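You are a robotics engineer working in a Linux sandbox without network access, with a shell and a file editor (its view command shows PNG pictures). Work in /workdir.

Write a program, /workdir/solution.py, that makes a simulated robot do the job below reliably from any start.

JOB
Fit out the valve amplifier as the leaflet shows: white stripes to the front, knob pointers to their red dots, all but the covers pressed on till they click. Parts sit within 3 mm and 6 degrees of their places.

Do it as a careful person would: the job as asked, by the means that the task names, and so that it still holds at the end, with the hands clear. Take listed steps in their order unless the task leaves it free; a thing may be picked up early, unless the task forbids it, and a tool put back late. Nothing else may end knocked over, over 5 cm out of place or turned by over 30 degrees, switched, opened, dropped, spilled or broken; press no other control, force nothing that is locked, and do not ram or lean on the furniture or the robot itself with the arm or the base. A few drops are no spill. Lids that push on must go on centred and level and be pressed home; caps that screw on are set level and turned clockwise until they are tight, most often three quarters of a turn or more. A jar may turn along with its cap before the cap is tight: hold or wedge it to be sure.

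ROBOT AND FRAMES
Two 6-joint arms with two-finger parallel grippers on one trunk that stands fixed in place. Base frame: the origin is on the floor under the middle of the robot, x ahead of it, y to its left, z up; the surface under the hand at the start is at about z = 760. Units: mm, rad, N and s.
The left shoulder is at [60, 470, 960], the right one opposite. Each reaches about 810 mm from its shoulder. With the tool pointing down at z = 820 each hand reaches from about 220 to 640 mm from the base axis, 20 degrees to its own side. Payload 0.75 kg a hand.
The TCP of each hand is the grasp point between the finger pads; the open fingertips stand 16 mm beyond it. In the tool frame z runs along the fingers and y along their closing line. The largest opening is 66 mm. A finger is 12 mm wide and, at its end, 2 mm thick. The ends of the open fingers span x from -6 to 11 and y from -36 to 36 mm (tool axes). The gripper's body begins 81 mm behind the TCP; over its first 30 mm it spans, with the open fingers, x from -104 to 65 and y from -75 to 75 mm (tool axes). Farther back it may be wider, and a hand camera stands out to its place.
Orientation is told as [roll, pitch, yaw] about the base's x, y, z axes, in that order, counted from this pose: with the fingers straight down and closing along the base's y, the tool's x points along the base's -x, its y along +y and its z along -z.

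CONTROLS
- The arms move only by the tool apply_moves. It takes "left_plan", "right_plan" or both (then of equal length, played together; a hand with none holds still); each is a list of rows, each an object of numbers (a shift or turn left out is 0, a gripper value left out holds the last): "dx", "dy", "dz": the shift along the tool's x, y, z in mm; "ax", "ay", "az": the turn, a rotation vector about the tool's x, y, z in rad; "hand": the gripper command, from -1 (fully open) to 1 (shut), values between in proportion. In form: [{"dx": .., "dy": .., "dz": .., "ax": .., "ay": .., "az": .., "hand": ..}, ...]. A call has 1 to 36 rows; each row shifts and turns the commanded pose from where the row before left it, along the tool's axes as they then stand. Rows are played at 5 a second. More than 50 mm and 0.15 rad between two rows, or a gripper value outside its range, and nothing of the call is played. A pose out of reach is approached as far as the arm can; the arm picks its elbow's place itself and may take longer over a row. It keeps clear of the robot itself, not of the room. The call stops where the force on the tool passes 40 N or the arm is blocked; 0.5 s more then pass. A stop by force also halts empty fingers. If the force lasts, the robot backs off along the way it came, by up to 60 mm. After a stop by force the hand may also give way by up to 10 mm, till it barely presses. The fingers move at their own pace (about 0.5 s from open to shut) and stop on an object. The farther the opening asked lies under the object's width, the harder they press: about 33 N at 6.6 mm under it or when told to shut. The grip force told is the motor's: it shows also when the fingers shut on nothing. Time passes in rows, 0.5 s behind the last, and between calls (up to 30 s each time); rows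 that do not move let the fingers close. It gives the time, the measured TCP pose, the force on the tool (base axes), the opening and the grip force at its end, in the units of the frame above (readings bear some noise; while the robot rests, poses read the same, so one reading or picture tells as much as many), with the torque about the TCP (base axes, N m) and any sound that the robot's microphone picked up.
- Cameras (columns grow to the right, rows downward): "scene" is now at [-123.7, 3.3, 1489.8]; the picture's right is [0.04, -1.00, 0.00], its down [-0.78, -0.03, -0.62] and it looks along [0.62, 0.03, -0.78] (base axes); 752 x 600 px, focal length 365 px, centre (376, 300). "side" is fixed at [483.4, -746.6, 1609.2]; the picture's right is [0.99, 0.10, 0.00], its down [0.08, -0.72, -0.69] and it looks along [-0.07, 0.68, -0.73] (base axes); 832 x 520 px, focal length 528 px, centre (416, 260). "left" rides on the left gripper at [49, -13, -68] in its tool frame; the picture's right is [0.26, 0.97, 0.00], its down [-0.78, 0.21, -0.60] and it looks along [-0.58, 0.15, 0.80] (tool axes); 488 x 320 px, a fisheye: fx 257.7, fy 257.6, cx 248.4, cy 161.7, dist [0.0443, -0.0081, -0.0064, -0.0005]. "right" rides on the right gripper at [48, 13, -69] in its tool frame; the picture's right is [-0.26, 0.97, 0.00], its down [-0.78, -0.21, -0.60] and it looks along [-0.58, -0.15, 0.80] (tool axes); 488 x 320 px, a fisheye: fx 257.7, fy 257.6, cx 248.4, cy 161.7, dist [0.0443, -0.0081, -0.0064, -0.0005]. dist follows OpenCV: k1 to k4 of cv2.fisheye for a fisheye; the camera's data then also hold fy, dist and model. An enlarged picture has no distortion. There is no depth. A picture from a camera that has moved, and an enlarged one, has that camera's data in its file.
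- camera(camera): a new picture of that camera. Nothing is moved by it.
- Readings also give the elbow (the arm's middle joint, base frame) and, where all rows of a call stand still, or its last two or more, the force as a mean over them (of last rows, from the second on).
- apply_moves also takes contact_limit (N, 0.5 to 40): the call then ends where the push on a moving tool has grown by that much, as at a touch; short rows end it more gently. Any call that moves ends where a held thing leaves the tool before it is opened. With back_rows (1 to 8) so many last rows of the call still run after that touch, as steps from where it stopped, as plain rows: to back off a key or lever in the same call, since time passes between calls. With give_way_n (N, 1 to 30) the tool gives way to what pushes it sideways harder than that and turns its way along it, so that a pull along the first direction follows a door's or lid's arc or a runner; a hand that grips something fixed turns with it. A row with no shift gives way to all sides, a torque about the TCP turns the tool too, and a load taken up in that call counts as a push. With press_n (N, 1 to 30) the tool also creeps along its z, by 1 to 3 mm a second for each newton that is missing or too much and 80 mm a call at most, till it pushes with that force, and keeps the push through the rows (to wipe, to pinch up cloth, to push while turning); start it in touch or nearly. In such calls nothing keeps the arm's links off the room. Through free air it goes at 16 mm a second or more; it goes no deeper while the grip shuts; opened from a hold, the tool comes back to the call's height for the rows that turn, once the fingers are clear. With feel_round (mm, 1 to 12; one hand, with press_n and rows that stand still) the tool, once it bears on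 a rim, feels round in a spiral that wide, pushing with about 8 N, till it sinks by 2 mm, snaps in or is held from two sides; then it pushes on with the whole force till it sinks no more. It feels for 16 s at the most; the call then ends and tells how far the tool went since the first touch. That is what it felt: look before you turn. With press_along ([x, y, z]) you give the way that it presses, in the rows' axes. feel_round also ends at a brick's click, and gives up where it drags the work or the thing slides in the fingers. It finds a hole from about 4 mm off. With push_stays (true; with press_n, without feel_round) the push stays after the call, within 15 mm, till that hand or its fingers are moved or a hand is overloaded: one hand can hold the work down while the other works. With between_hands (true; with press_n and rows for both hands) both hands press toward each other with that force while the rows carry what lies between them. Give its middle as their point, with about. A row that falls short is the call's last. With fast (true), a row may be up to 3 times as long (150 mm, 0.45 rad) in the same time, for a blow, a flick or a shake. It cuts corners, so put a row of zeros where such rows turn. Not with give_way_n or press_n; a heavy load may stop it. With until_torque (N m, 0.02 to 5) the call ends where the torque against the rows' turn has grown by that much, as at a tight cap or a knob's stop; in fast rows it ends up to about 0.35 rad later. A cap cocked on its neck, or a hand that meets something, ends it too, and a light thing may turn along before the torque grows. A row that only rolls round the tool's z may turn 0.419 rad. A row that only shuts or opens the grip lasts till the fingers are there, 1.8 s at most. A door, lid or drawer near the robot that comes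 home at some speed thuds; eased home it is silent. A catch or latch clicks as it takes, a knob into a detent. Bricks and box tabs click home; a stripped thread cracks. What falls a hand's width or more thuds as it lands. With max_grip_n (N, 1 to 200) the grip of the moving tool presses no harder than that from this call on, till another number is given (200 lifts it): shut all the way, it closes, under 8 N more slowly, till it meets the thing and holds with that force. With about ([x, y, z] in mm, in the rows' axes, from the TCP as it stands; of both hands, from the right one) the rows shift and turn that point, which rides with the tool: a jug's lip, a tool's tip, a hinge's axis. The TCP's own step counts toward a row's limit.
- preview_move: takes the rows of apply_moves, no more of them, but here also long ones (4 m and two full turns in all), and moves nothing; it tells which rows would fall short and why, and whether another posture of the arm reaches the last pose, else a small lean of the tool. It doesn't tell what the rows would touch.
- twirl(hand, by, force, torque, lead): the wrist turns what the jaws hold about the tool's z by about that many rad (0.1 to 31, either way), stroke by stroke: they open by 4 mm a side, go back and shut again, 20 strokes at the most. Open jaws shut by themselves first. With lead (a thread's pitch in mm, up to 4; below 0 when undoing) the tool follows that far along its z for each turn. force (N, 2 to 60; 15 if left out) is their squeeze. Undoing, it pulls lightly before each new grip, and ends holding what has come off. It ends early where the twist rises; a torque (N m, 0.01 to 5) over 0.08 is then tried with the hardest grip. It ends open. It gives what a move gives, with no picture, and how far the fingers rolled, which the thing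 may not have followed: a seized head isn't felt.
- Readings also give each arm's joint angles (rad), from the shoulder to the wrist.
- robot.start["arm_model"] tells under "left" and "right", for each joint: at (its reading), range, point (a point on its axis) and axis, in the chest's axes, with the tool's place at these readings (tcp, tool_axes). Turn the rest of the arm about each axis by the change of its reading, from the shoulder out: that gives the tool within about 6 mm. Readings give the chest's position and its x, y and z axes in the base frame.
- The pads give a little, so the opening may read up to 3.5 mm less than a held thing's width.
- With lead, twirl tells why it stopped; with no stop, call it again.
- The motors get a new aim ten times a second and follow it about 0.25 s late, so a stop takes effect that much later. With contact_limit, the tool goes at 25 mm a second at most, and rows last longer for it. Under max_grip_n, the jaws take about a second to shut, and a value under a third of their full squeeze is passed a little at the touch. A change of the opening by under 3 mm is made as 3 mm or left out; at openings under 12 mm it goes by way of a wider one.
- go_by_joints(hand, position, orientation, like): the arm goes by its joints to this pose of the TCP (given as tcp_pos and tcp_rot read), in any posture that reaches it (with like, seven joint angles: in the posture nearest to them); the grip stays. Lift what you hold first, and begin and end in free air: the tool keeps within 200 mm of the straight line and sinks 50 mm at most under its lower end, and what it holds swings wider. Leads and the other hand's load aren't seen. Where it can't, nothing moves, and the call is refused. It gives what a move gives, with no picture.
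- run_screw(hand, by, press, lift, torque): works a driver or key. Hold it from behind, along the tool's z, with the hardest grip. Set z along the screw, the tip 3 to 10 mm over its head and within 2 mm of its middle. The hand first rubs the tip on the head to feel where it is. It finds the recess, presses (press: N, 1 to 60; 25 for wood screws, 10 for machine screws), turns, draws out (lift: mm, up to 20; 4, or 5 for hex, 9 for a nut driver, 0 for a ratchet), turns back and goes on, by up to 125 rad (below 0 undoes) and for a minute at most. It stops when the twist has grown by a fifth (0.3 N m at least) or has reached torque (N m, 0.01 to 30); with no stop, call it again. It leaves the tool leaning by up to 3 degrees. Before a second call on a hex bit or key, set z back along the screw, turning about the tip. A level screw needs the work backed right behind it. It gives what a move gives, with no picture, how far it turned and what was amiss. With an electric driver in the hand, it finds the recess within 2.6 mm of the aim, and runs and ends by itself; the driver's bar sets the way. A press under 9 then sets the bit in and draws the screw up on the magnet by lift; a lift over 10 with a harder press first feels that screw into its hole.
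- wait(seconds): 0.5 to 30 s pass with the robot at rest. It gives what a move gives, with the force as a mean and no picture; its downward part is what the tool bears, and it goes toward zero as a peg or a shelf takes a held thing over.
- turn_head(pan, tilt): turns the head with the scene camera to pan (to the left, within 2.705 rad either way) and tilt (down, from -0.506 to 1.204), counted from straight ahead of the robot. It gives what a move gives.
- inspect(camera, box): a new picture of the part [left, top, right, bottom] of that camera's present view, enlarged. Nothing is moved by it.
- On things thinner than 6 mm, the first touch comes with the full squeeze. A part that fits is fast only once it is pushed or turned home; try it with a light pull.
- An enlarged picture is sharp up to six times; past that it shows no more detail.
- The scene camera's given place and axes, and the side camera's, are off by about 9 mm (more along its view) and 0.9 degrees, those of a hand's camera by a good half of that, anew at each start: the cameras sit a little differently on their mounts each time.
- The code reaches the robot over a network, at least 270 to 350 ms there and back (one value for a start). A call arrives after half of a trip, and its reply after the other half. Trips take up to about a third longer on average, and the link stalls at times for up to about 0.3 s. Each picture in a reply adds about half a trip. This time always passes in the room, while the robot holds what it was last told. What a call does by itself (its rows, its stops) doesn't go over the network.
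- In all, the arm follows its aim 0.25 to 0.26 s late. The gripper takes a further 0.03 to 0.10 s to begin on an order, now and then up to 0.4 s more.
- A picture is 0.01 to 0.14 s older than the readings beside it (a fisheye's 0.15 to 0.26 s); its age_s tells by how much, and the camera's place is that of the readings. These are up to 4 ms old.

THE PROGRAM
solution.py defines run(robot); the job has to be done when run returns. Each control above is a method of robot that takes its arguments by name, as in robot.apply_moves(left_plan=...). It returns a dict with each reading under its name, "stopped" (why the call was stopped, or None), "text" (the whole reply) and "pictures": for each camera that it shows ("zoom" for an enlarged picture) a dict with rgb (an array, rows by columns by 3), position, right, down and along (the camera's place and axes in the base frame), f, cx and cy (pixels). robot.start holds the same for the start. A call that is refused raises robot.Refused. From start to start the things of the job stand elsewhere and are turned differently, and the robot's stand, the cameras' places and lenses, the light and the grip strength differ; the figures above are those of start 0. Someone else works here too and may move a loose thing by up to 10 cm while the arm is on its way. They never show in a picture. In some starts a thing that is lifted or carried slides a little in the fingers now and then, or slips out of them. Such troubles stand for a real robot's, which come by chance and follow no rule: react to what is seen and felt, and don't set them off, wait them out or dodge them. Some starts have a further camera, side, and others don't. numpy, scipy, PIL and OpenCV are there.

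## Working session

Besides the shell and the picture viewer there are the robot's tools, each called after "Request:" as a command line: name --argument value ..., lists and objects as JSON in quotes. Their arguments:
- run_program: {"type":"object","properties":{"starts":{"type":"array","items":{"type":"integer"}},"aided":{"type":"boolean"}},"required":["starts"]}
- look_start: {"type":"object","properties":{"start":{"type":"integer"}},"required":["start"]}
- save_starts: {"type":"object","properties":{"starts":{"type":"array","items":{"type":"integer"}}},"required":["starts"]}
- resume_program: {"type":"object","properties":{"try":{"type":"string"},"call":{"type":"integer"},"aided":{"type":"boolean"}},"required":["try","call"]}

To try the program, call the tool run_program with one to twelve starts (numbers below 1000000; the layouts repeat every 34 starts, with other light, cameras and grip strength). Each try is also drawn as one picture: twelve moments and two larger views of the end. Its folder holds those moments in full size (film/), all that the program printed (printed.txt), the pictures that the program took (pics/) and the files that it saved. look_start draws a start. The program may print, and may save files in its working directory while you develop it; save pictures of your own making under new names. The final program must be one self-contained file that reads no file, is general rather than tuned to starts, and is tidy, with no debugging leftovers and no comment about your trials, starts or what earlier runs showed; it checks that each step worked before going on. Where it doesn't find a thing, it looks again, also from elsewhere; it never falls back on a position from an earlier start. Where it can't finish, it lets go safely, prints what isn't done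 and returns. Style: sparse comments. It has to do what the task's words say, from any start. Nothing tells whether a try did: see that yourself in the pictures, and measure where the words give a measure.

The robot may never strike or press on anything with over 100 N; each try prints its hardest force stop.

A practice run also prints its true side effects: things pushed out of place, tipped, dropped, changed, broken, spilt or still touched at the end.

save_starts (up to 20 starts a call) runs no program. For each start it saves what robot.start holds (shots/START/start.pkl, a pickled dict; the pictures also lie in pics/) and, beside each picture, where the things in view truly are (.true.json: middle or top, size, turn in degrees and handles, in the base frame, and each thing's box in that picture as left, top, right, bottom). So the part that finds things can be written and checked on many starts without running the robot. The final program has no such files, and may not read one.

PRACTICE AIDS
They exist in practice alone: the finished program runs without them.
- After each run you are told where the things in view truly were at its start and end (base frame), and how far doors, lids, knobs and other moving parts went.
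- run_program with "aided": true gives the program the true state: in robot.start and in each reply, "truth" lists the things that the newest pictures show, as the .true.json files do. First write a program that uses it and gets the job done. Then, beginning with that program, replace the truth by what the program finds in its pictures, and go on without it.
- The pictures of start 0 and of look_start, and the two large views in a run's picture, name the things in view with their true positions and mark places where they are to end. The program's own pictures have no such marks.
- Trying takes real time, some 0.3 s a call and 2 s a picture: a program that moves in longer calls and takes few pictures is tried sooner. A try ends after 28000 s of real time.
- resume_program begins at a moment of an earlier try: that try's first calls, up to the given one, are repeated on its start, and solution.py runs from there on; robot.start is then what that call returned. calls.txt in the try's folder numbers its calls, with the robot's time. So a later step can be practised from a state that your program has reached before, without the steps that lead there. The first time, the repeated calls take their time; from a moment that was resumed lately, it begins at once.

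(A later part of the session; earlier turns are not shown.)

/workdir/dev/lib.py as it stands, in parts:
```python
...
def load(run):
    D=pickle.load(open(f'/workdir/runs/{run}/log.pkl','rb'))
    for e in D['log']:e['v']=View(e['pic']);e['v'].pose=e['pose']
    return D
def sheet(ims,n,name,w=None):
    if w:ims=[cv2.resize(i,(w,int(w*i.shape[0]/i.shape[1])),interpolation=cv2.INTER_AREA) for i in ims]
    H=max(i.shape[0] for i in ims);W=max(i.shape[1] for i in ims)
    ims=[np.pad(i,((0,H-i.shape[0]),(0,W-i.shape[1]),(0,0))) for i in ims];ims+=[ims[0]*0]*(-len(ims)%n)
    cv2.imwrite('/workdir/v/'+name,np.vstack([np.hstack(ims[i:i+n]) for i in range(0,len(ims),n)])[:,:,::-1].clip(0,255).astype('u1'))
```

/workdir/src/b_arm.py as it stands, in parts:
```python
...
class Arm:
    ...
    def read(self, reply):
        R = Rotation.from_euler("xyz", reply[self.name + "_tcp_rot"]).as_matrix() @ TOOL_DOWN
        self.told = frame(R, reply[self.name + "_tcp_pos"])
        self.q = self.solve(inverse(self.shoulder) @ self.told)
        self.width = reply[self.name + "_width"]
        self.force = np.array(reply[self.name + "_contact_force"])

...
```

```bash
cd /workdir && cat src/b_arm.py && cat dev/rig0.py && cat dev/e4.py && cat dev/lib.py
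```

```text
# ---------------------------------------------------------------- the arms

UPPER_ARM = shift(59.55, 0, 300)
FOREARM = 300.0
WRIST_TO_TCP = 199.7
JOINT_LOW = np.array([-2.9, -1.6, 0.5, -2.9, 0.25, -2.95])
JOINT_HIGH = np.array([2.9, 1.17, 2.75, 2.9, 2.1, 2.95])
TOOL_DOWN = np.diag([-1.0, 1, -1])
FULL_OPENING = 66.0


class Arm:
    """Kinematics of one arm. Joint angles are those that the motors read."""

    def __init__(self, name, start):
        self.name = name
        self.side = 1 if name == "left" else -1
        chest = frame(np.array(start["chest axes"]).T, start["chest position"])
        self.shoulder = chest @ shift(*start["arm_model"][name]["point"][1])
        self.base = self.shoulder
        self.offsets = np.zeros(6)
        self.read(start)
        self.lens = View(start["pictures"][name])
        self.mount = inverse(self.told) @ self.lens.told
        self.aim = self.q
        self.heading = np.zeros(6)
        self.part = self.hold = None

    def read(self, reply):
        R = Rotation.from_euler("xyz", reply[self.name + "_tcp_rot"]).as_matrix() @ TOOL_DOWN
        self.told = frame(R, reply[self.name + "_tcp_pos"])
        self.q = self.solve(inverse(self.shoulder) @ self.told)
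        self.width = reply[self.name + "_width"]
        self.force = np.array(reply[self.name + "_contact_force"])

    def links(self, q):
        """The frames of the six joints and of the tool, from the shoulder."""
        s = -self.side
        waist = turn(2, s * q[..., 0])
        upper = waist @ turn(1, q[..., 1])
        elbow = upper @ UPPER_ARM @ turn(1, q[..., 2])
        forearm = elbow @ shift(z=FOREARM) @ turn(2, s * q[..., 3])
        wrist = forearm @ turn(1, q[..., 4])
        roll = wrist @ turn(2, s * q[..., 5])
        return waist, upper, elbow, forearm, wrist, roll, roll @ shift(z=WRIST_TO_TCP)

    def solve(self, T):
        s = -self.side
        wrist = T[..., :3, 3] - WRIST_TO_TCP * T[..., :3, 2]
        upper, crank = norm(UPPER_ARM[:3, 3]), np.arctan2(UPPER_ARM[0, 3], UPPER_ARM[2, 3])
        waist = np.arctan2(wrist[..., 1], wrist[..., 0])
        bend = np.arccos(np.clip((norm(wrist) ** 2 - upper ** 2 - FOREARM ** 2) / (2 * upper * FOREARM), -1, 1))
        lean = (np.arctan2(norm(wrist[..., :2]), wrist[..., 2])
                - np.arctan2(FOREARM * np.sin(bend), upper + FOREARM * np.cos(bend)))
        M = turn(1, -lean - bend) @ turn(2, -waist) @ T
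        return np.stack([s * waist, lean - crank, bend + crank, s * np.arctan2(M[..., 1, 2], M[..., 0, 2]),
                         np.arccos(np.clip(M[..., 2, 2], -1, 1)), s * np.arctan2(M[..., 2, 1], -M[..., 2, 0])], -1)

    def pose_at(self, q):
        return self.base @ self.links(q + self.offsets)[-1]

    def joints_for(self, pose):
        return self.solve(inverse(self.base) @ pose) - self.offsets

    @property
    def pose(self):
        return self.pose_at(self.q)

    def lag(self, q, heading):
        """How far sag and friction leave the joints from their aim when they last moved this way."""
        links = self.links(q)
        load = (2.5 + 5.5) * norm(links[2][:2, 3]) + 7.5 * norm(links[3][:2, 3]) + 4 * norm(links[6][:2, 3])
        rising = np.array([-2, -5.5 + 0.00135 * load, -0.5, -2, -2.5, -2])
        falling = np.array([2, 13 + 0.00475 * load, 10.5, 1.2, 4, 2])
        return (rising + falling + heading * (rising - falling)) / 2000

    def rows(self, aims):
        """Turns joint aims into rows of apply_moves."""
        rows = []
        for aim in aims:
            step = nudge_of(inverse(self.links(self.aim)[-1]) @ self.links(aim)[-1]) / [1, 1, 1, 100, 100, 100]
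            if norm(step[:3]) > 49 or norm(step[3:]) > 0.147:
                rows += self.rows([(self.aim + aim) / 2, aim])
            else:
                rows.append(dict(zip(("dx", "dy", "dz", "ax", "ay", "az"), map(float, step))))
                self.aim = aim
        return rows

    def aims_along(self, path):
        aims, last = [], self.q
        for q in path:
            self.heading = np.clip(self.heading + (q - last) / 0.001, -1, 1)
            aims.append(q - self.lag(q, self.heading))
            last = q
        return aims


def joint_margin(q):
    return np.minimum(q - JOINT_LOW, JOINT_HIGH - q).min(-1)


def calibrate(arm, sightings, base, mount):
    """Fits the arm's base, joint offsets and camera mount to its sightings of the chassis."""
    spread = np.r_[30, 30, 2, 0.6, 0.6, 5, 2, 2, 8, 5, 8, 5, 5, 6, 1, 1, 1]
    joints = np.array([s[0] for s in sightings])

    def adopt(x):
        arm.base = base @ nudge(x[:6])
        arm.offsets = np.r_[0, x[6:11]] / 100
        arm.mount = mount @ nudge(x[11:])

    def misfit(x):
        adopt(x)
        cameras = inverse(arm.pose_at(joints) @ arm.mount)
        errors = [(view.pixel(apply(camera, points)) - pixels).ravel() * 7 / np.sqrt(len(points))
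                  for camera, (_, view, points, pixels) in zip(cameras, sightings)]
        return np.concatenate(errors + [x / spread])

    fit = least_squares(misfit, np.zeros(len(spread)), loss="soft_l1")
    adopt(fit.x)
    return np.sqrt(2 * fit.cost / len(sightings))


import pickle,time
PARK=np.array([-0.1,-0.45,1.9,0,1.55,0])
class Rig:
    def __init__(s,robot):
        s.robot=robot;s.arms=[Arm(n,robot.start) for n in('left','right')];s.left,s.right=s.arms
        s.log=[];s.f=open('notes.txt','w');s.reply=robot.start
    def say(s,*a): print(f"[{s.reply['t']}]",*[np.round(x,2) if isinstance(x,(np.ndarray,float)) else x for x in a],file=s.f,flush=True)
    def take(s,r):
        s.reply=r
        for a in s.arms:a.read(r)
        if r['stopped']:s.say('STOPPED',r['stopped'])
        ex=[l for l in r['text'].split('\n') if not l.startswith(('t:','left_','right_','chest','head','left joints','right joints'))]
        if ex:s.say('TEXT',ex)
        return r
    def sync(s,a,q=None):
        if q is not None:a.aim=a.aims_along([q])[0]
        T=a.shoulder@a.links(a.aim)[-1]
        s.take(s.robot.go_by_joints(hand=a.name,position=T[:3,3].tolist(),orientation=Rotation.from_matrix(T[:3,:3]@TOOL_DOWN).as_euler('xyz').tolist(),like=np.insert(a.aim,2,0).tolist()))
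    def play(s,a,rows,**kw):
        for i in range(0,len(rows),36):
            r=s.take(s.robot.apply_moves(**{a.name+'_plan':rows[i:i+36]},**kw))
        return r
    def goq(s,a,q):
        d=nudge_of(inverse(a.pose)@a.pose_at(q));n=int(max(norm(d[:3])/35,norm(d[3:])/13,abs(q-a.q).max()/.13))+1
        return s.play(a,a.rows(a.aims_along(np.linspace(a.q,q,n+1)[1:])))
    def line(s,a,T,step=10,**kw):
        P=a.pose;d=nudge_of(inverse(P)@T);n=int(max(norm(d[:3])/step,norm(d[3:])/10))+1
        return s.play(a,a.rows(a.aims_along([a.joints_for(P@nudge(d*(i+1)/n)) for i in range(n)])),**kw)
    def grip(s,a,w,**kw):
        return s.play(a,[dict(hand=float(1-2*w/66))],**kw)
    def look(s,cam,at=None,size=None,tag=''):
        a=dict(left=s.left,right=s.right).get(cam)
        if at is None:r=s.robot.camera(camera=cam);v=View(r['pictures'][cam])
        else:
            L=a.lens if a else s.lens[cam]
            if a:L.pose=a.pose@a.mount
            uv=L.project(at);h=size/2/norm(at-L.pose[:3,3])*L.focal[0]*(np.ones(2) if a else L.size/L.size[1])
            box=np.r_[np.maximum(uv-h,0),np.minimum(uv+h,L.size)]
            r=s.robot.inspect(camera=cam,box=[int(b) for b in box]);v=View(r['pictures']['zoom'])
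        v.pose=a.pose@a.mount if a else (s.lens[cam].pose if hasattr(s,'lens') else v.told)
        s.log.append(dict(cam=cam,tag=tag,pic=list(r['pictures'].values())[0],pose=v.pose,tools=[b.pose for b in s.arms],widths=[b.width for b in s.arms],truth=r.get('truth')))
        return v
    def setup(s,hands=('left','right')):
        for a in s.arms:s.sync(a,PARK)
        s.take(s.robot.turn_head(pan=0.0,tilt=0.9))
        L=s.look('scene');s.lens=dict(scene=L,side=View(s.robot.start['pictures']['side']))
        v=s.look('scene',np.array([430,30,800.]),450)
        m=match_sockets(socket_candidates(v,np.array([430,30,760+SOCKET_Z]),(200,280)),1000)
        a,b=m[0][:,:2]@[1,1j],m[1][:,:2]@[1,1j];k=np.vdot(a-a.mean(),b-b.mean());k/=abs(k);o=b.mean()-k*a.mean()
        s.W=W=inverse(shift(o.real,o.imag,760)@turn(2,np.angle(k)));s.say('chassis',o,np.angle(k))
        for c in s.lens:
            s.lens[c].pose=W@s.lens[c].told
            v=s.look(c,SOCKET_Z*Z,220,'chassis');ok=locate_camera(v);s.lens[c].pose=s.log[-1]['pose']=v.pose;s.say(c,ok and len(ok[0]),nudge_of(inverse(W@v.told)@v.pose))
        for a in s.arms:
            a.base=W@a.shoulder
            if a.name not in hands:continue
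            base,mount=a.base,a.mount;S=[]
            rad=np.arctan2(-base[1,3],-base[0,3])
            for az,tilt,spin,dist in((0,.15,0,200),(.6,.45,-.3,150),(.2,.5,-1.5,150),(-.3,.75,-2.6,170),(-.6,.6,-.6,130),(-.7,.3,.4,130),(-.1,.5,1.5,130),(0,.6,0,200)):
                R=turn(2,rad+az*a.side)@turn(1,PI-tilt)@turn(2,spin*a.side)
                best=None
                for tl in np.arange(0,.7,.05):
                    R=turn(2,rad)@turn(1,-tl)@turn(2,az*a.side)@turn(1,PI-tilt)@turn(2,spin*a.side)
                    d=(R@a.mount)[:3,:3]@unit(np.array([0,-.25,1]))
                    T=shift(*(SOCKET_Z*Z-d*max(dist,110/max(-d[2],.3))))@R;q=a.joints_for(T)
                    if joint_margin(q)>0:best=q;break
                if best is None:s.say('skip',az,tilt,spin);continue
                s.goq(a,best);v=s.look(a.name,tag='cal');P=v.pose;m=locate_camera(v)
                s.say(a.name,tl,a.q,m and len(m[0]),nudge_of(inverse(P)@v.pose))
                if m:S.append((a.q,v,*m));e=calibrate(a,S,base,mount)
            s.say('cal',e,nudge_of(inverse(base)@a.base),a.offsets*100,nudge_of(inverse(mount)@a.mount))
            s.goq(a,PARK)
    def save(s):
        pickle.dump(dict(log=s.log,W=s.W,arms=[(a.base,a.offsets,a.mount) for a in s.arms],truth=s.robot.start.get('truth')),open('log.pkl','wb'))
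np.set_printoptions(suppress=True,linewidth=200)
def truthW(s):
    a=np.array([x.base[:2,3] for x in s.arms])@[1,1j];b=np.array([x.shoulder[:2,3] for x in s.arms])@[1,1j]
    k=(a[0]-a[1])/(b[0]-b[1]);k/=abs(k);o=a.mean()-k*b.mean()
    return shift(o.real,o.imag,-760)@turn(2,np.angle(k))
def settle(s,a,T,tol=.7,n=4,tip=np.zeros(3)):
    for i in range(n):
        d=apply(a.pose,tip)-apply(T,tip)
        if norm(d*[1,1,.4])<tol:break
        s.line(a,T)
    s.say('settled',i,d)
def run(robot):
    s=Rig(robot)
    try:
        s.setup();W=truthW(s);s.say('W',nudge_of(inverse(W)))
        s.look('scene');th=s.log[-1]['truth'];done=set()
        has=any(t['name']=='valve shield' and t['tilt']<3 for t in th)
        for t in th:
            if t['tilt']>3 or t['name'] in done or (t['name'] in('capacitor','driver valve','rectifier valve'))==has:continue
            done.add(t['name']);a=s.left if t['centre'][1]>50 else s.right
            c=apply(W,t['centre']);H=t['size'][2];top=c[2]+H/2;w=t['size'][0]
            depth=0 if H>80 else 0
            tipd={'amplifier knob':13,'transformer cover':25}.get(t['name'],28)
            T=shift(c[0],c[1],top-tipd+16)@turn(2,np.radians(t['yaw']+90))@turn(1,PI)@shift(-3)
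            s.goq(a,a.joints_for(shift(z=110)@T));s.grip(a,min(66,w+14));s.line(a,shift(z=40)@T,20);settle(s,a,shift(z=40)@T)
            s.look(a.name,c+Z*H*.2,110,'pre '+t['name'])
            s.line(a,T);s.say('at',nudge_of(inverse(T)@a.pose));r=s.grip(a,0);s.say(t['name'],a.width,r[a.name+'_finger_force'])
            hold=inverse(a.pose)@shift(*c)
            s.line(a,shift(z=130)@T,20);s.look(a.name,(a.pose@hold)[:3,3],90,'held '+t['name'])
            cam=s.lens['scene'].pose[:3,3];p=np.array([-120,0,330.]);d=unit(cam-p)
            z=unit(np.cross(d,X));z*=-np.sign(z[1])*a.side
            for zz in(z,unit(z+d*1.2)):
                x=unit(np.cross(d,zz));P=frame(np.c_[x,np.cross(zz,x),zz],p);q=a.joints_for(P)
                if abs(q[5])>1.6:q[5]-=PI*np.sign(q[5])
                s.say('show',q)
                if joint_margin(q)<-.05:continue
                s.goq(a,q);s.look('scene',(a.pose@hold)[:3,3],110,'show '+t['name']);s.log[-1]['part']=a.pose@hold
            s.goq(a,a.joints_for(shift(z=130)@T));s.line(a,shift(z=20)@T,20);settle(s,a,shift(z=18)@T);s.line(a,shift(z=1)@T,4);s.grip(a,min(66,w+14));s.line(a,shift(z=110)@T,20)
            s.goq(a,PARK)
    finally:s.save()
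import glob,pickle,sys,os
for f in sorted(glob.glob('/workdir/src/*.py')): exec(compile(open(f).read(),f,'exec'))
np.set_printoptions(precision=2,suppress=True,linewidth=200)
def load(run):
    D=pickle.load(open(f'/workdir/runs/{run}/log.pkl','rb'))
    for e in D['log']:e['v']=View(e['pic']);e['v'].pose=e['pose']
    return D
def sheet(ims,n,name,w=None):
    if w:ims=[cv2.resize(i,(w,int(w*i.shape[0]/i.shape[1])),interpolation=cv2.INTER_AREA) for i in ims]
    H=max(i.shape[0] for i in ims);W=max(i.shape[1] for i in ims)
    ims=[np.pad(i,((0,H-i.shape[0]),(0,W-i.shape[1]),(0,0))) for i in ims];ims+=[ims[0]*0]*(-len(ims)%n)
    cv2.imwrite('/workdir/v/'+name,np.vstack([np.hstack(ims[i:i+n]) for i in range(0,len(ims),n)])[:,:,::-1].clip(0,255).astype('u1'))
```

View /workdir/start0/pics/000_scene.png

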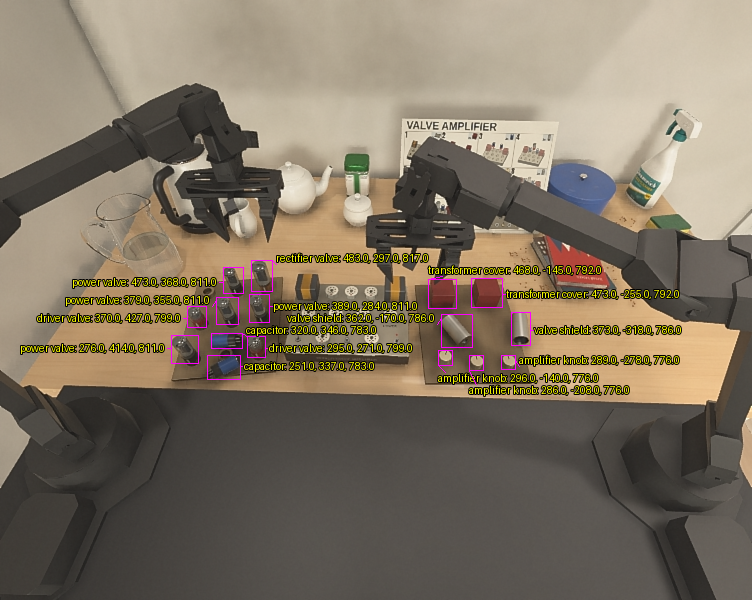

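```bash
cd /workdir && ls v | head -80; ls runs/009_start11; cat runs/009_start11/notes.txt | cut -c1-220 | tail -60; cat > /tmp/a.py <<'E'
exec(open('/workdir/dev/lib.py').read())
ims=[]
for r in('009_start11','009_start17'):
    D=load(r)
    for e in D['log']:
        if e['tag'].startswith(('pre','held')): ims.append(e['pic']['rgb']);print(e['tag'])
sheet(ims,6,'preheld.png',320)
E
python3 /tmp/a.py
```

```text
g1.png
g2.png
g3.png
m.png
m2.png
p1.png
p2.png
p3.png
calls.txt
film
film.png
log.pkl
notes.txt
pics
printed.txt
solution.py
[5.6] chassis (367.1345972241054+78.31237203852336j) 0.02
[5.6] scene 75 [ 0.94  3.13 -6.71  0.38 -0.03  0.17]
[5.6] side 73 [ 7.78  1.04 -6.88 -0.39 -1.56 -1.26]
[11.0] left 0.0 [ 0.96  0.06  1.75 -0.01  1.19  0.06] 65 [-16.47 -15.01 -17.35  -3.32   2.75   0.64]
[14.8] left 0.0 [ 1.2   0.21  1.83 -0.42  0.88  1.43] 49 [-7.42 -2.88  0.89  0.34  0.74  0.62]
[17.9] left 0.0 [ 1.07  0.16  1.86 -0.23  0.7   2.01] 64 [-2.33  0.65  0.21 -0.19  0.84 -0.12]
[21.0] left 0.0 [ 0.72 -0.01  2.06  0.75  0.54  1.55] 75 [-1.28 -0.36 -0.15 -0.09  0.38 -0.29]
[26.4] left 0.0 [ 0.53 -0.02  2.18  0.77  0.79 -0.9 ] 33 [ 0.83 -0.94 -0.55  0.19 -0.05  0.31]
[29.9] left 0.0 [ 0.61  0.28  1.66  0.32  1.08 -1.55] 64 [-0.78 -0.98  0.03  0.24  0.16  0.11]
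[32.7] left 0.0 [ 0.65  0.11  1.97  0.34  0.64 -2.1 ] 57 [ 0.28 -2.36 -0.5  -1.32  0.09  0.34]
[37.5] left 0.0 [ 0.88 -0.24  2.43  0.11  0.38 -0.12] 25 [ 2.2   1.28 -0.2   0.76 -0.15 -0.71]
[37.5] cal 3.7 [-29.29  -7.97  -1.53  -0.     0.94   2.32] [ 0.   -0.64 -0.4  -3.27 -1.63 -0.02] [ -0.84  -5.1  -10.56  -0.39  -0.14  -0.08]
[45.0] right 0.0 [ 1.1   0.5   1.12 -0.01  1.38  0.05] 73 [11.55 -3.98 10.54  1.93  0.59 -5.82]
[48.8] right 0.0 [ 1.32  0.52  1.3  -0.37  1.03  1.36] 56 [-3.23  9.7   5.56 -0.27  0.95  1.46]
[51.7] right 0.0 [ 1.21  0.54  1.27 -0.2   0.86  2.  ] 65 [ 0.17  0.06 -0.24  0.29  0.75  0.61]
[54.5] right 0.0 [0.93 0.33 1.59 0.54 0.56 1.87] 75 [ 1.67  2.33  2.22 -0.05 -1.55  0.07]
[60.1] right 0.0 [ 0.8   0.28  1.76  0.67  0.75 -0.61] 54 [-1.47  1.41  0.43  0.26  0.31 -1.05]
[63.4] right 0.0 [ 0.83  0.66  1.06  0.29  1.22 -1.34] 66 [ 0.29 -5.22 -0.4  -0.23  0.39  0.29]
[66.0] right 0.0 [ 0.88  0.44  1.47  0.22  0.72 -1.83] 71 [ 0.81 -0.49  0.04 -0.42  0.01 -0.27]
[70.5] right 0.0 [ 1.07  0.11  2.01 -0.01  0.4   0.09] 33 [-0.52  0.78 -0.37  0.04  0.06  0.33]
[70.5] cal 4.69 [-4.9   3.17 -1.19  0.01  0.8   1.89] [ 0.   -0.04 -0.76 -3.93  2.66 -2.33] [ 2.8   0.93 13.15  1.1   0.94  0.45]
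[74.9] W [386.23  72.17 760.     0.     0.    -0.86]
[85.8] settled 3 [-0.33  0.2  -3.73]
[88.1] at [ -3.51   2.32 -23.81  -1.75  -2.2    0.83]
[89.6] transformer cover 0.0 25.8
[91.8] show [1.04 0.31 1.86 2.5  0.89 1.39]
[97.4] show [ 0.95  0.87  1.21  2.33  1.75 -1.59]
[120.2] settled 3 [ 1.62 -0.16  5.49]
[137.5] settled 3 [-0.57  0.27  0.58]
[139.8] at [-0.09  0.69 -0.54  0.27 -0.19  0.66]
[141.1] power valve 26.8 33.4
[143.3] show [ 0.75 -0.13  2.19  1.81  0.85 -1.25]
[148.1] show [0.67 0.43 1.9  1.97 1.87 1.59]
[166.3] settled 3 [0.31 0.6  0.58]
[184.1] settled 3 [-1.38 -1.89 -1.15]
[186.2] at [ 0.65 -0.71 -1.07 -0.19 -0.02  0.16]
[188.0] valve shield 35.8 32.8
[190.2] show [1.04 0.31 1.86 2.5  0.89 1.39]
[195.8] show [ 0.95  0.87  1.21  2.33  1.75 -1.59]
[216.5] settled 3 [ 0.84 -1.43 -0.29]
[234.7] settled 3 [0.58 2.02 1.08]
[237.0] at [-0.93 -0.32 -0.35 -0.25  0.07  0.22]
[238.2] amplifier knob 26.0 33.0
[240.5] show [1.04 0.31 1.86 2.5  0.89 1.39]
[246.1] show [ 0.95  0.87  1.21  2.33  1.75 -1.59]
[263.4] settled 0 [-0.32 -0.21  1.09]
pre transformer cover
held transformer cover
pre power valve
held power valve
pre valve shield
held valve shield
pre amplifier knob
held amplifier knob
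pre driver valve
held driver valve
pre rectifier valve
held rectifier valve
pre capacitor
held capacitor
```

View /workdir/v/preheld.png

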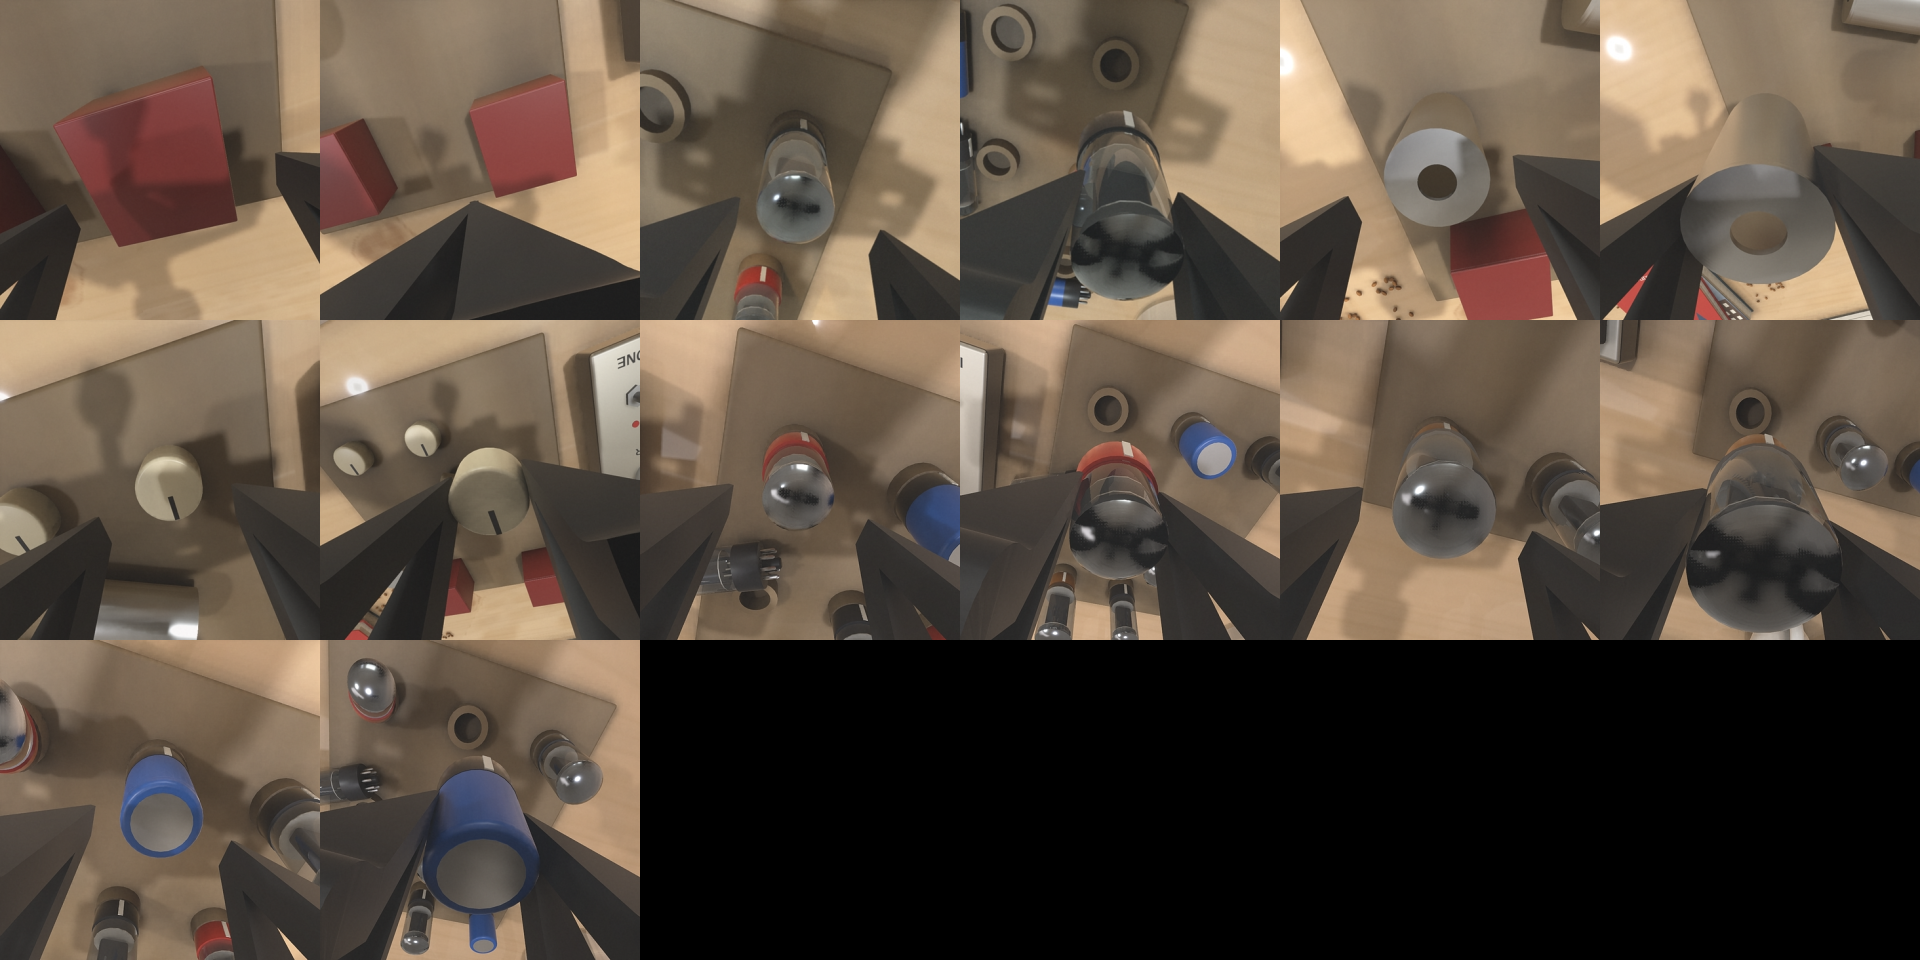

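```bash
cd /workdir && cat > /tmp/a.py <<'E'
exec(open('/workdir/dev/lib.py').read())
D=load('009_start11')
for t in D['truth']:print(t)
for e in D['log']:
    if e['tag'].startswith('held power'):print(e['truth'])
E
python3 /tmp/a.py | cut -c1-600; cat dev/kin.py; sed -n 1,12p runs/009_start11/calls.txt | cut -c1-200; cat runs/009_start11/printed.txt | head
```

```text
{'name': 'transformer cover', 'centre': [483.0, -158.0, 792.0], 'size': [54.0, 54.0, 48.0], 'yaw': -95.0, 'tilt': 0, 'foot_top_z': [768.0, 816.0]}
{'name': 'transformer cover', 'centre': [473.0, -268.0, 792.0], 'size': [54.0, 54.0, 48.0], 'yaw': -95.0, 'tilt': 0, 'foot_top_z': [768.0, 816.0]}
{'name': 'power valve', 'centre': [280.0, 447.0, 811.0], 'size': [30.0, 30.0, 83.0], 'yaw': -90.0, 'tilt': 0, 'foot_top_z': [769.0, 853.0]}
{'name': 'power valve', 'centre': [388.0, 344.0, 782.0], 'size': [30.0, 30.0, 83.0], 'yaw': -75.0, 'tilt': 91, 'foot_top_z': [764.0, 801.0]}
{'name': 'power valve', 'centre': [375.0, 303.0, 811.0], 'size': [30.0, 30.0, 83.0], 'yaw': -90.0, 'tilt': 0, 'foot_top_z': [769.0, 853.0]}
{'name': 'power valve', 'centre': [470.0, 374.0, 811.0], 'size': [30.0, 30.0, 83.0], 'yaw': -90.0, 'tilt': 0, 'foot_top_z': [769.0, 853.0]}
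{'name': 'driver valve', 'centre': [280.0, 303.0, 799.0], 'size': [30.0, 30.0, 59.0], 'yaw': -90.0, 'tilt': 0, 'foot_top_z': [769.0, 829.0]}
{'name': 'driver valve', 'centre': [375.0, 447.0, 799.0], 'size': [30.0, 30.0, 59.0], 'yaw': -90.0, 'tilt': 0, 'foot_top_z': [769.0, 829.0]}
{'name': 'rectifier valve', 'centre': [470.0, 302.0, 817.0], 'size': [36.0, 36.0, 95.0], 'yaw': -90.0, 'tilt': 0, 'foot_top_z': [769.0, 865.0]}
{'name': 'capacitor', 'centre': [295.0, 335.0, 783.0], 'size': [30.0, 30.0, 64.0], 'yaw': -85.0, 'tilt': 90, 'foot_top_z': [761.0, 804.0]}
{'name': 'capacitor', 'centre': [503.0, 448.0, 783.0], 'size': [30.0, 30.0, 64.0], 'yaw': -7.0, 'tilt': 90, 'foot_top_z': [767.0, 799.0]}
{'name': 'valve shield', 'centre': [361.0, -174.0, 786.0], 'size': [37.0, 37.0, 68.0], 'yaw': -109.0, 'tilt': 90, 'foot_top_z': [768.0, 805.0]}
{'name': 'valve shield', 'centre': [382.0, -275.0, 802.0], 'size': [37.0, 37.0, 68.0], 'yaw': -95.0, 'tilt': 0, 'foot_top_z': [768.0, 836.0]}
{'name': 'amplifier knob', 'centre': [300.0, -127.0, 776.0], 'size': [27.0, 27.0, 17.0], 'yaw': -95.0, 'tilt': 0, 'foot_top_z': [768.0, 785.0]}
{'name': 'amplifier knob', 'centre': [294.0, -197.0, 776.0], 'size': [27.0, 27.0, 17.0], 'yaw': -95.0, 'tilt': 0, 'foot_top_z': [768.0, 785.0]}
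{'name': 'amplifier knob', 'centre': [288.0, -267.0, 776.0], 'size': [27.0, 27.0, 17.0], 'yaw': -95.0, 'tilt': 0, 'foot_top_z': [768.0, 785.0]}
[{'name': 'transformer cover', 'centre': [495.0, -134.0, 792.0], 'size': [54.0, 54.0, 48.0], 'yaw': -94.0, 'tilt': 0, 'foot_top_z': [768.0, 816.0]}, {'name': 'transformer cover', 'centre': [474.0, -267.0, 792.0], 'size': [54.0, 54.0, 48.0], 'yaw': -95.0, 'tilt': 0, 'foot_top_z': [768.0, 816.0]}, {'name': 'power valve', 'centre': [279.0, 448.0, 942.0], 'size': [30.0, 30.0, 83.0], 'yaw': -90.0, 'tilt': 2, 'foot_top_z': [900.0, 985.0]}, {'name': 'power valve', 'centre': [387.0, 344.0, 783.0], 'size': [30.0, 30.0, 83.0], 'yaw': -75.0, 'tilt': 91, 'foot_top_z': [765.0, 801.0]}, {'name': 'power valv
import numpy as np
from scipy.spatial.transform import Rotation as Rot
from x0 import *
SG={'left':1,'right':-1}
UP=np.array([59.55,0,300.]);FORE=300.;TOOL=199.7
def fk(h,q,full=False):
    s=-SG[h];S=np.array([60,-470*s,960.])
    R=Rz(s*q[0])@Ry(q[1]);E=S+R@UP
    R=R@Ry(q[2]);W=E+R[:,2]*FORE
    R=R@Rz(s*q[3])@Ry(q[4])@Rz(s*q[5])
    return (W+R[:,2]*TOOL,R,E,W) if full else (W+R[:,2]*TOOL,R)
def ik(h,p,R):
    s=-SG[h];S=np.array([60,-470*s,960.]);d=p-R[:,2]*TOOL-S
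    a=np.arctan2(d[1],d[0]);r=np.hypot(*d[:2]);L=np.linalg.norm(d);U=np.linalg.norm(UP);o=np.arctan2(UP[0],UP[2])
    b=np.arccos((L*L-U*U-FORE**2)/(2*U*FORE));g=np.arctan2(FORE*np.sin(b),U+FORE*np.cos(b))
    q1=np.arctan2(r,d[2])-g-o;q2=b+o
    M=(Rz(a)@Ry(q1+q2)).T@R
    return np.array([s*a,q1,q2,s*np.arctan2(M[1,2],M[0,2]),np.arccos(M[2,2]),s*np.arctan2(M[2,1],-M[2,0])])
def J(r,h): return np.array(r[h+'_joint angles'])[[0,1,3,4,5,6]]
def axes(h,q):
    s=-SG[h];S=np.array([60,-470*s,960.]);R=Rz(s*q[0]);a=[s*R[:,2],R[:,1],R[:,1]];R=R@Ry(q[1]);E=S+R@UP;R=R@Ry(q[2]);W=E+R[:,2]*FORE
    a.append(s*R[:,2]);R=R@Rz(s*q[3]);a.append(R[:,1]);R=R@Ry(q[4]);a.append(s*R[:,2]);R=R@Rz(s*q[5])
    return np.array(a),np.array([S,S,E,W,W,W]),R
def tau(h,q):
    a,P,R=axes(h,q);S,E,W=P[1],P[2],P[3]
    ms=[(1,.8,S+.7*(E-S)),(2,.32,E+.35*(W-E)),(3,.41,E+.85*(W-E)),(4,.11,W+45*R[:,2]),(5,.6,W+110*R[:,2]-25*R[:,0])]
    return np.array([sum(a[j]@np.cross(c-P[j],[0,0,-9.81*m])/1000 for k,m,c in ms if k>=j) for j in range(6)])
def jac(h,q):
    a,P,R=axes(h,q);p=P[3]+R[:,2]*TOOL
    return np.c_[np.cross(a,p-P)/1000,a].T
1 1.8 s go_by_joints
2 4.1 s go_by_joints
3 5.6 s turn_head
4 5.9 s camera
5 6.4 s inspect
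6 7.0 s inspect
7 7.6 s inspect
8 11.0 s apply_moves
9 11.3 s camera
10 14.8 s apply_moves
11 15.1 s camera
12 17.9 s apply_moves
```

```bash
cd /workdir && cat dev/e3.py; cat > /tmp/a.py <<'E'
exec(open('/workdir/dev/lib.py').read())
D=load('008_start4')
ims=[e['pic']['rgb'] for e in D['log'] if e['tag']=='survey']
print([(e['cam'],e['pic']['rgb'].shape) for e in D['log'] if e['tag']=='survey'])
sheet(ims,4,'s.png',488)
E
python3 /tmp/a.py | cut -c1-600
```

```text
def run(robot):
    s=Rig(robot)
    try:
        s.setup()
        for y in(270,-270):
            s.look('scene',np.array([0,y,30.]),330,'survey');s.look('side',np.array([0,y,30.]),330,'survey')
        for a in s.arms:
            c=np.array([0,280*a.side,20.]);rad=np.arctan2(*(c-a.base[:3,3])[1::-1])
            for az,spin,h in((0,0,230),(0,1.3,200),(0,-1.3,200)):
                R=turn(2,rad)@turn(1,PI+.15*(spin==0))@turn(2,spin)
                d=(R@a.mount)[:3,:3]@unit(np.array([0,-.3,1]));T=shift(*(c-d*h))@R;q=a.joints_for(T)
                while joint_margin(q)<0:
                    T=shift(*(-10*circle(rad)))@T;q=a.joints_for(T)
                s.goq(a,q);s.look(a.name,c,330,'survey')
            s.goq(a,PARK)
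        if abs(robot.start['left_tcp_pos'][0]-350.1)<.5 and abs(robot.start['left_tcp_pos'][1]-228.9)<.5:
            for a in s.arms:
              for w in(66,30) if a is s.right else (0,):
                s.grip(a,w)
                for tilt in(1.35,.5):
                    for spin in np.linspace(-2.4,2.4,7)*(1 if tilt>1 else -1):
                        T=shift(20,-80,330)@turn(2,-1.57*a.side)@turn(1,PI-tilt);q=a.joints_for(T);q[5]=spin
                        s.goq(a,q)
                        for c in('scene','side'):s.look(c,apply(a.pose,[0,0,-90]),280,'grip'+a.name)
              s.goq(a,PARK)
    finally:s.save()
[('scene', (600, 752, 3)), ('side', (520, 832, 3)), ('scene', (600, 752, 3)), ('side', (520, 832, 3)), ('left', (488, 488, 3)), ('left', (488, 488, 3)), ('left', (488, 488, 3)), ('right', (488, 488, 3)), ('right', (488, 488, 3)), ('right', (488, 488, 3))]
```

View /workdir/v/s.png

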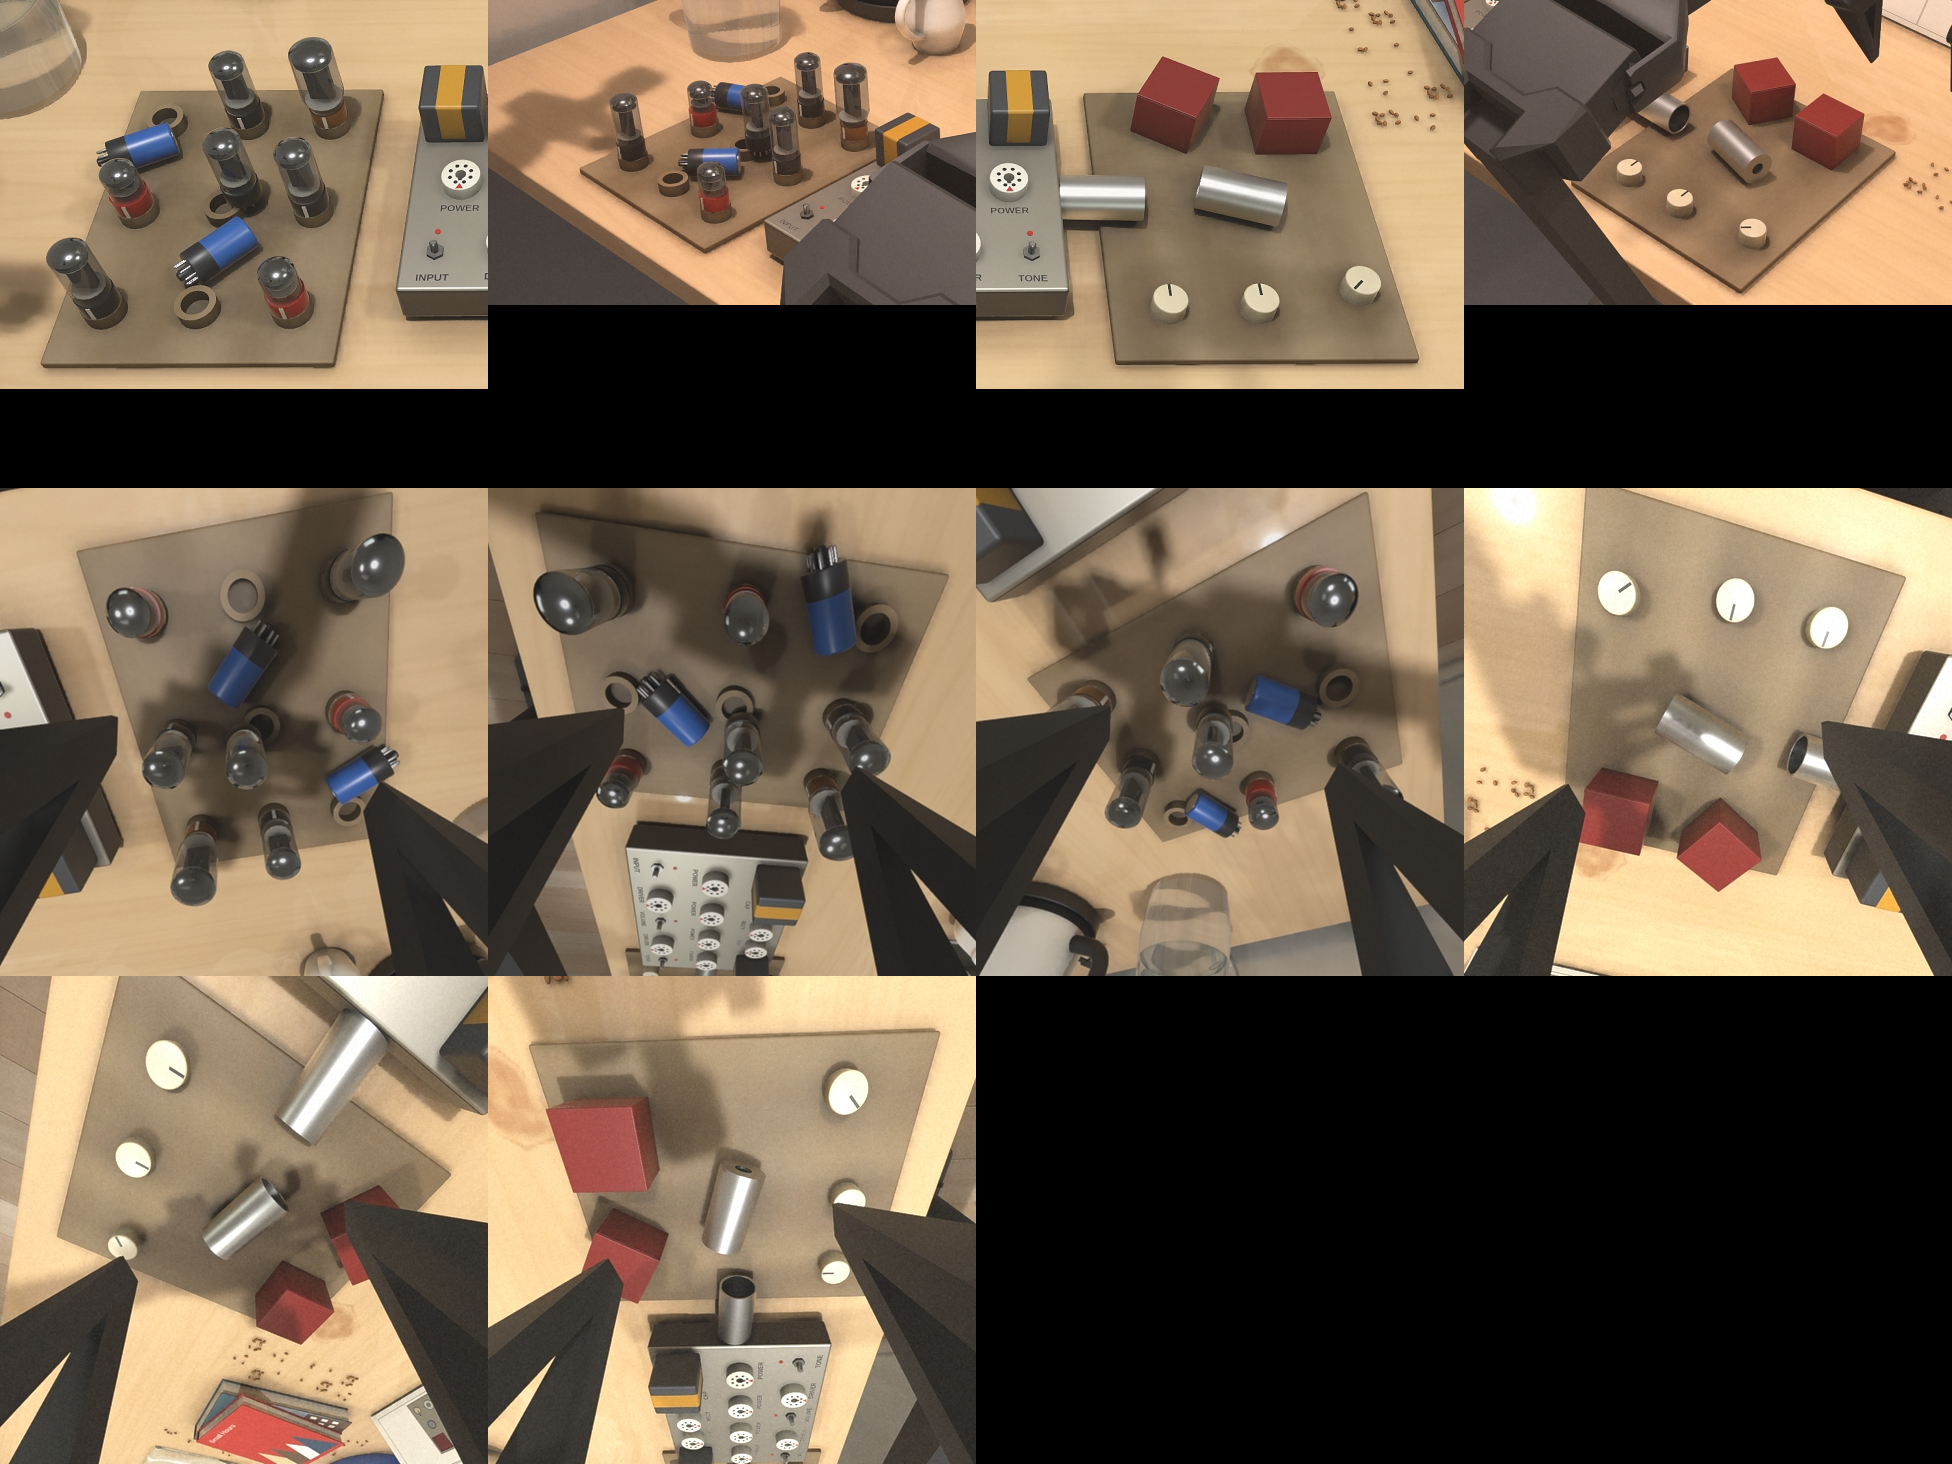

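```bash
cd /workdir && cat > /tmp/a.py <<'E'
exec(open('/workdir/dev/lib.py').read())
ims=[]
for r in('009_start11','009_start17'):
    D=load(r)
    for e in D['log']:
        if e['tag'].startswith(('show')) and 'cover' not in e['tag']: ims.append(e['pic']['rgb'][100:500,40:712])
sheet(ims,3,'s.png',620)
E
python3 /tmp/a.py
```

```text
(no output)
```

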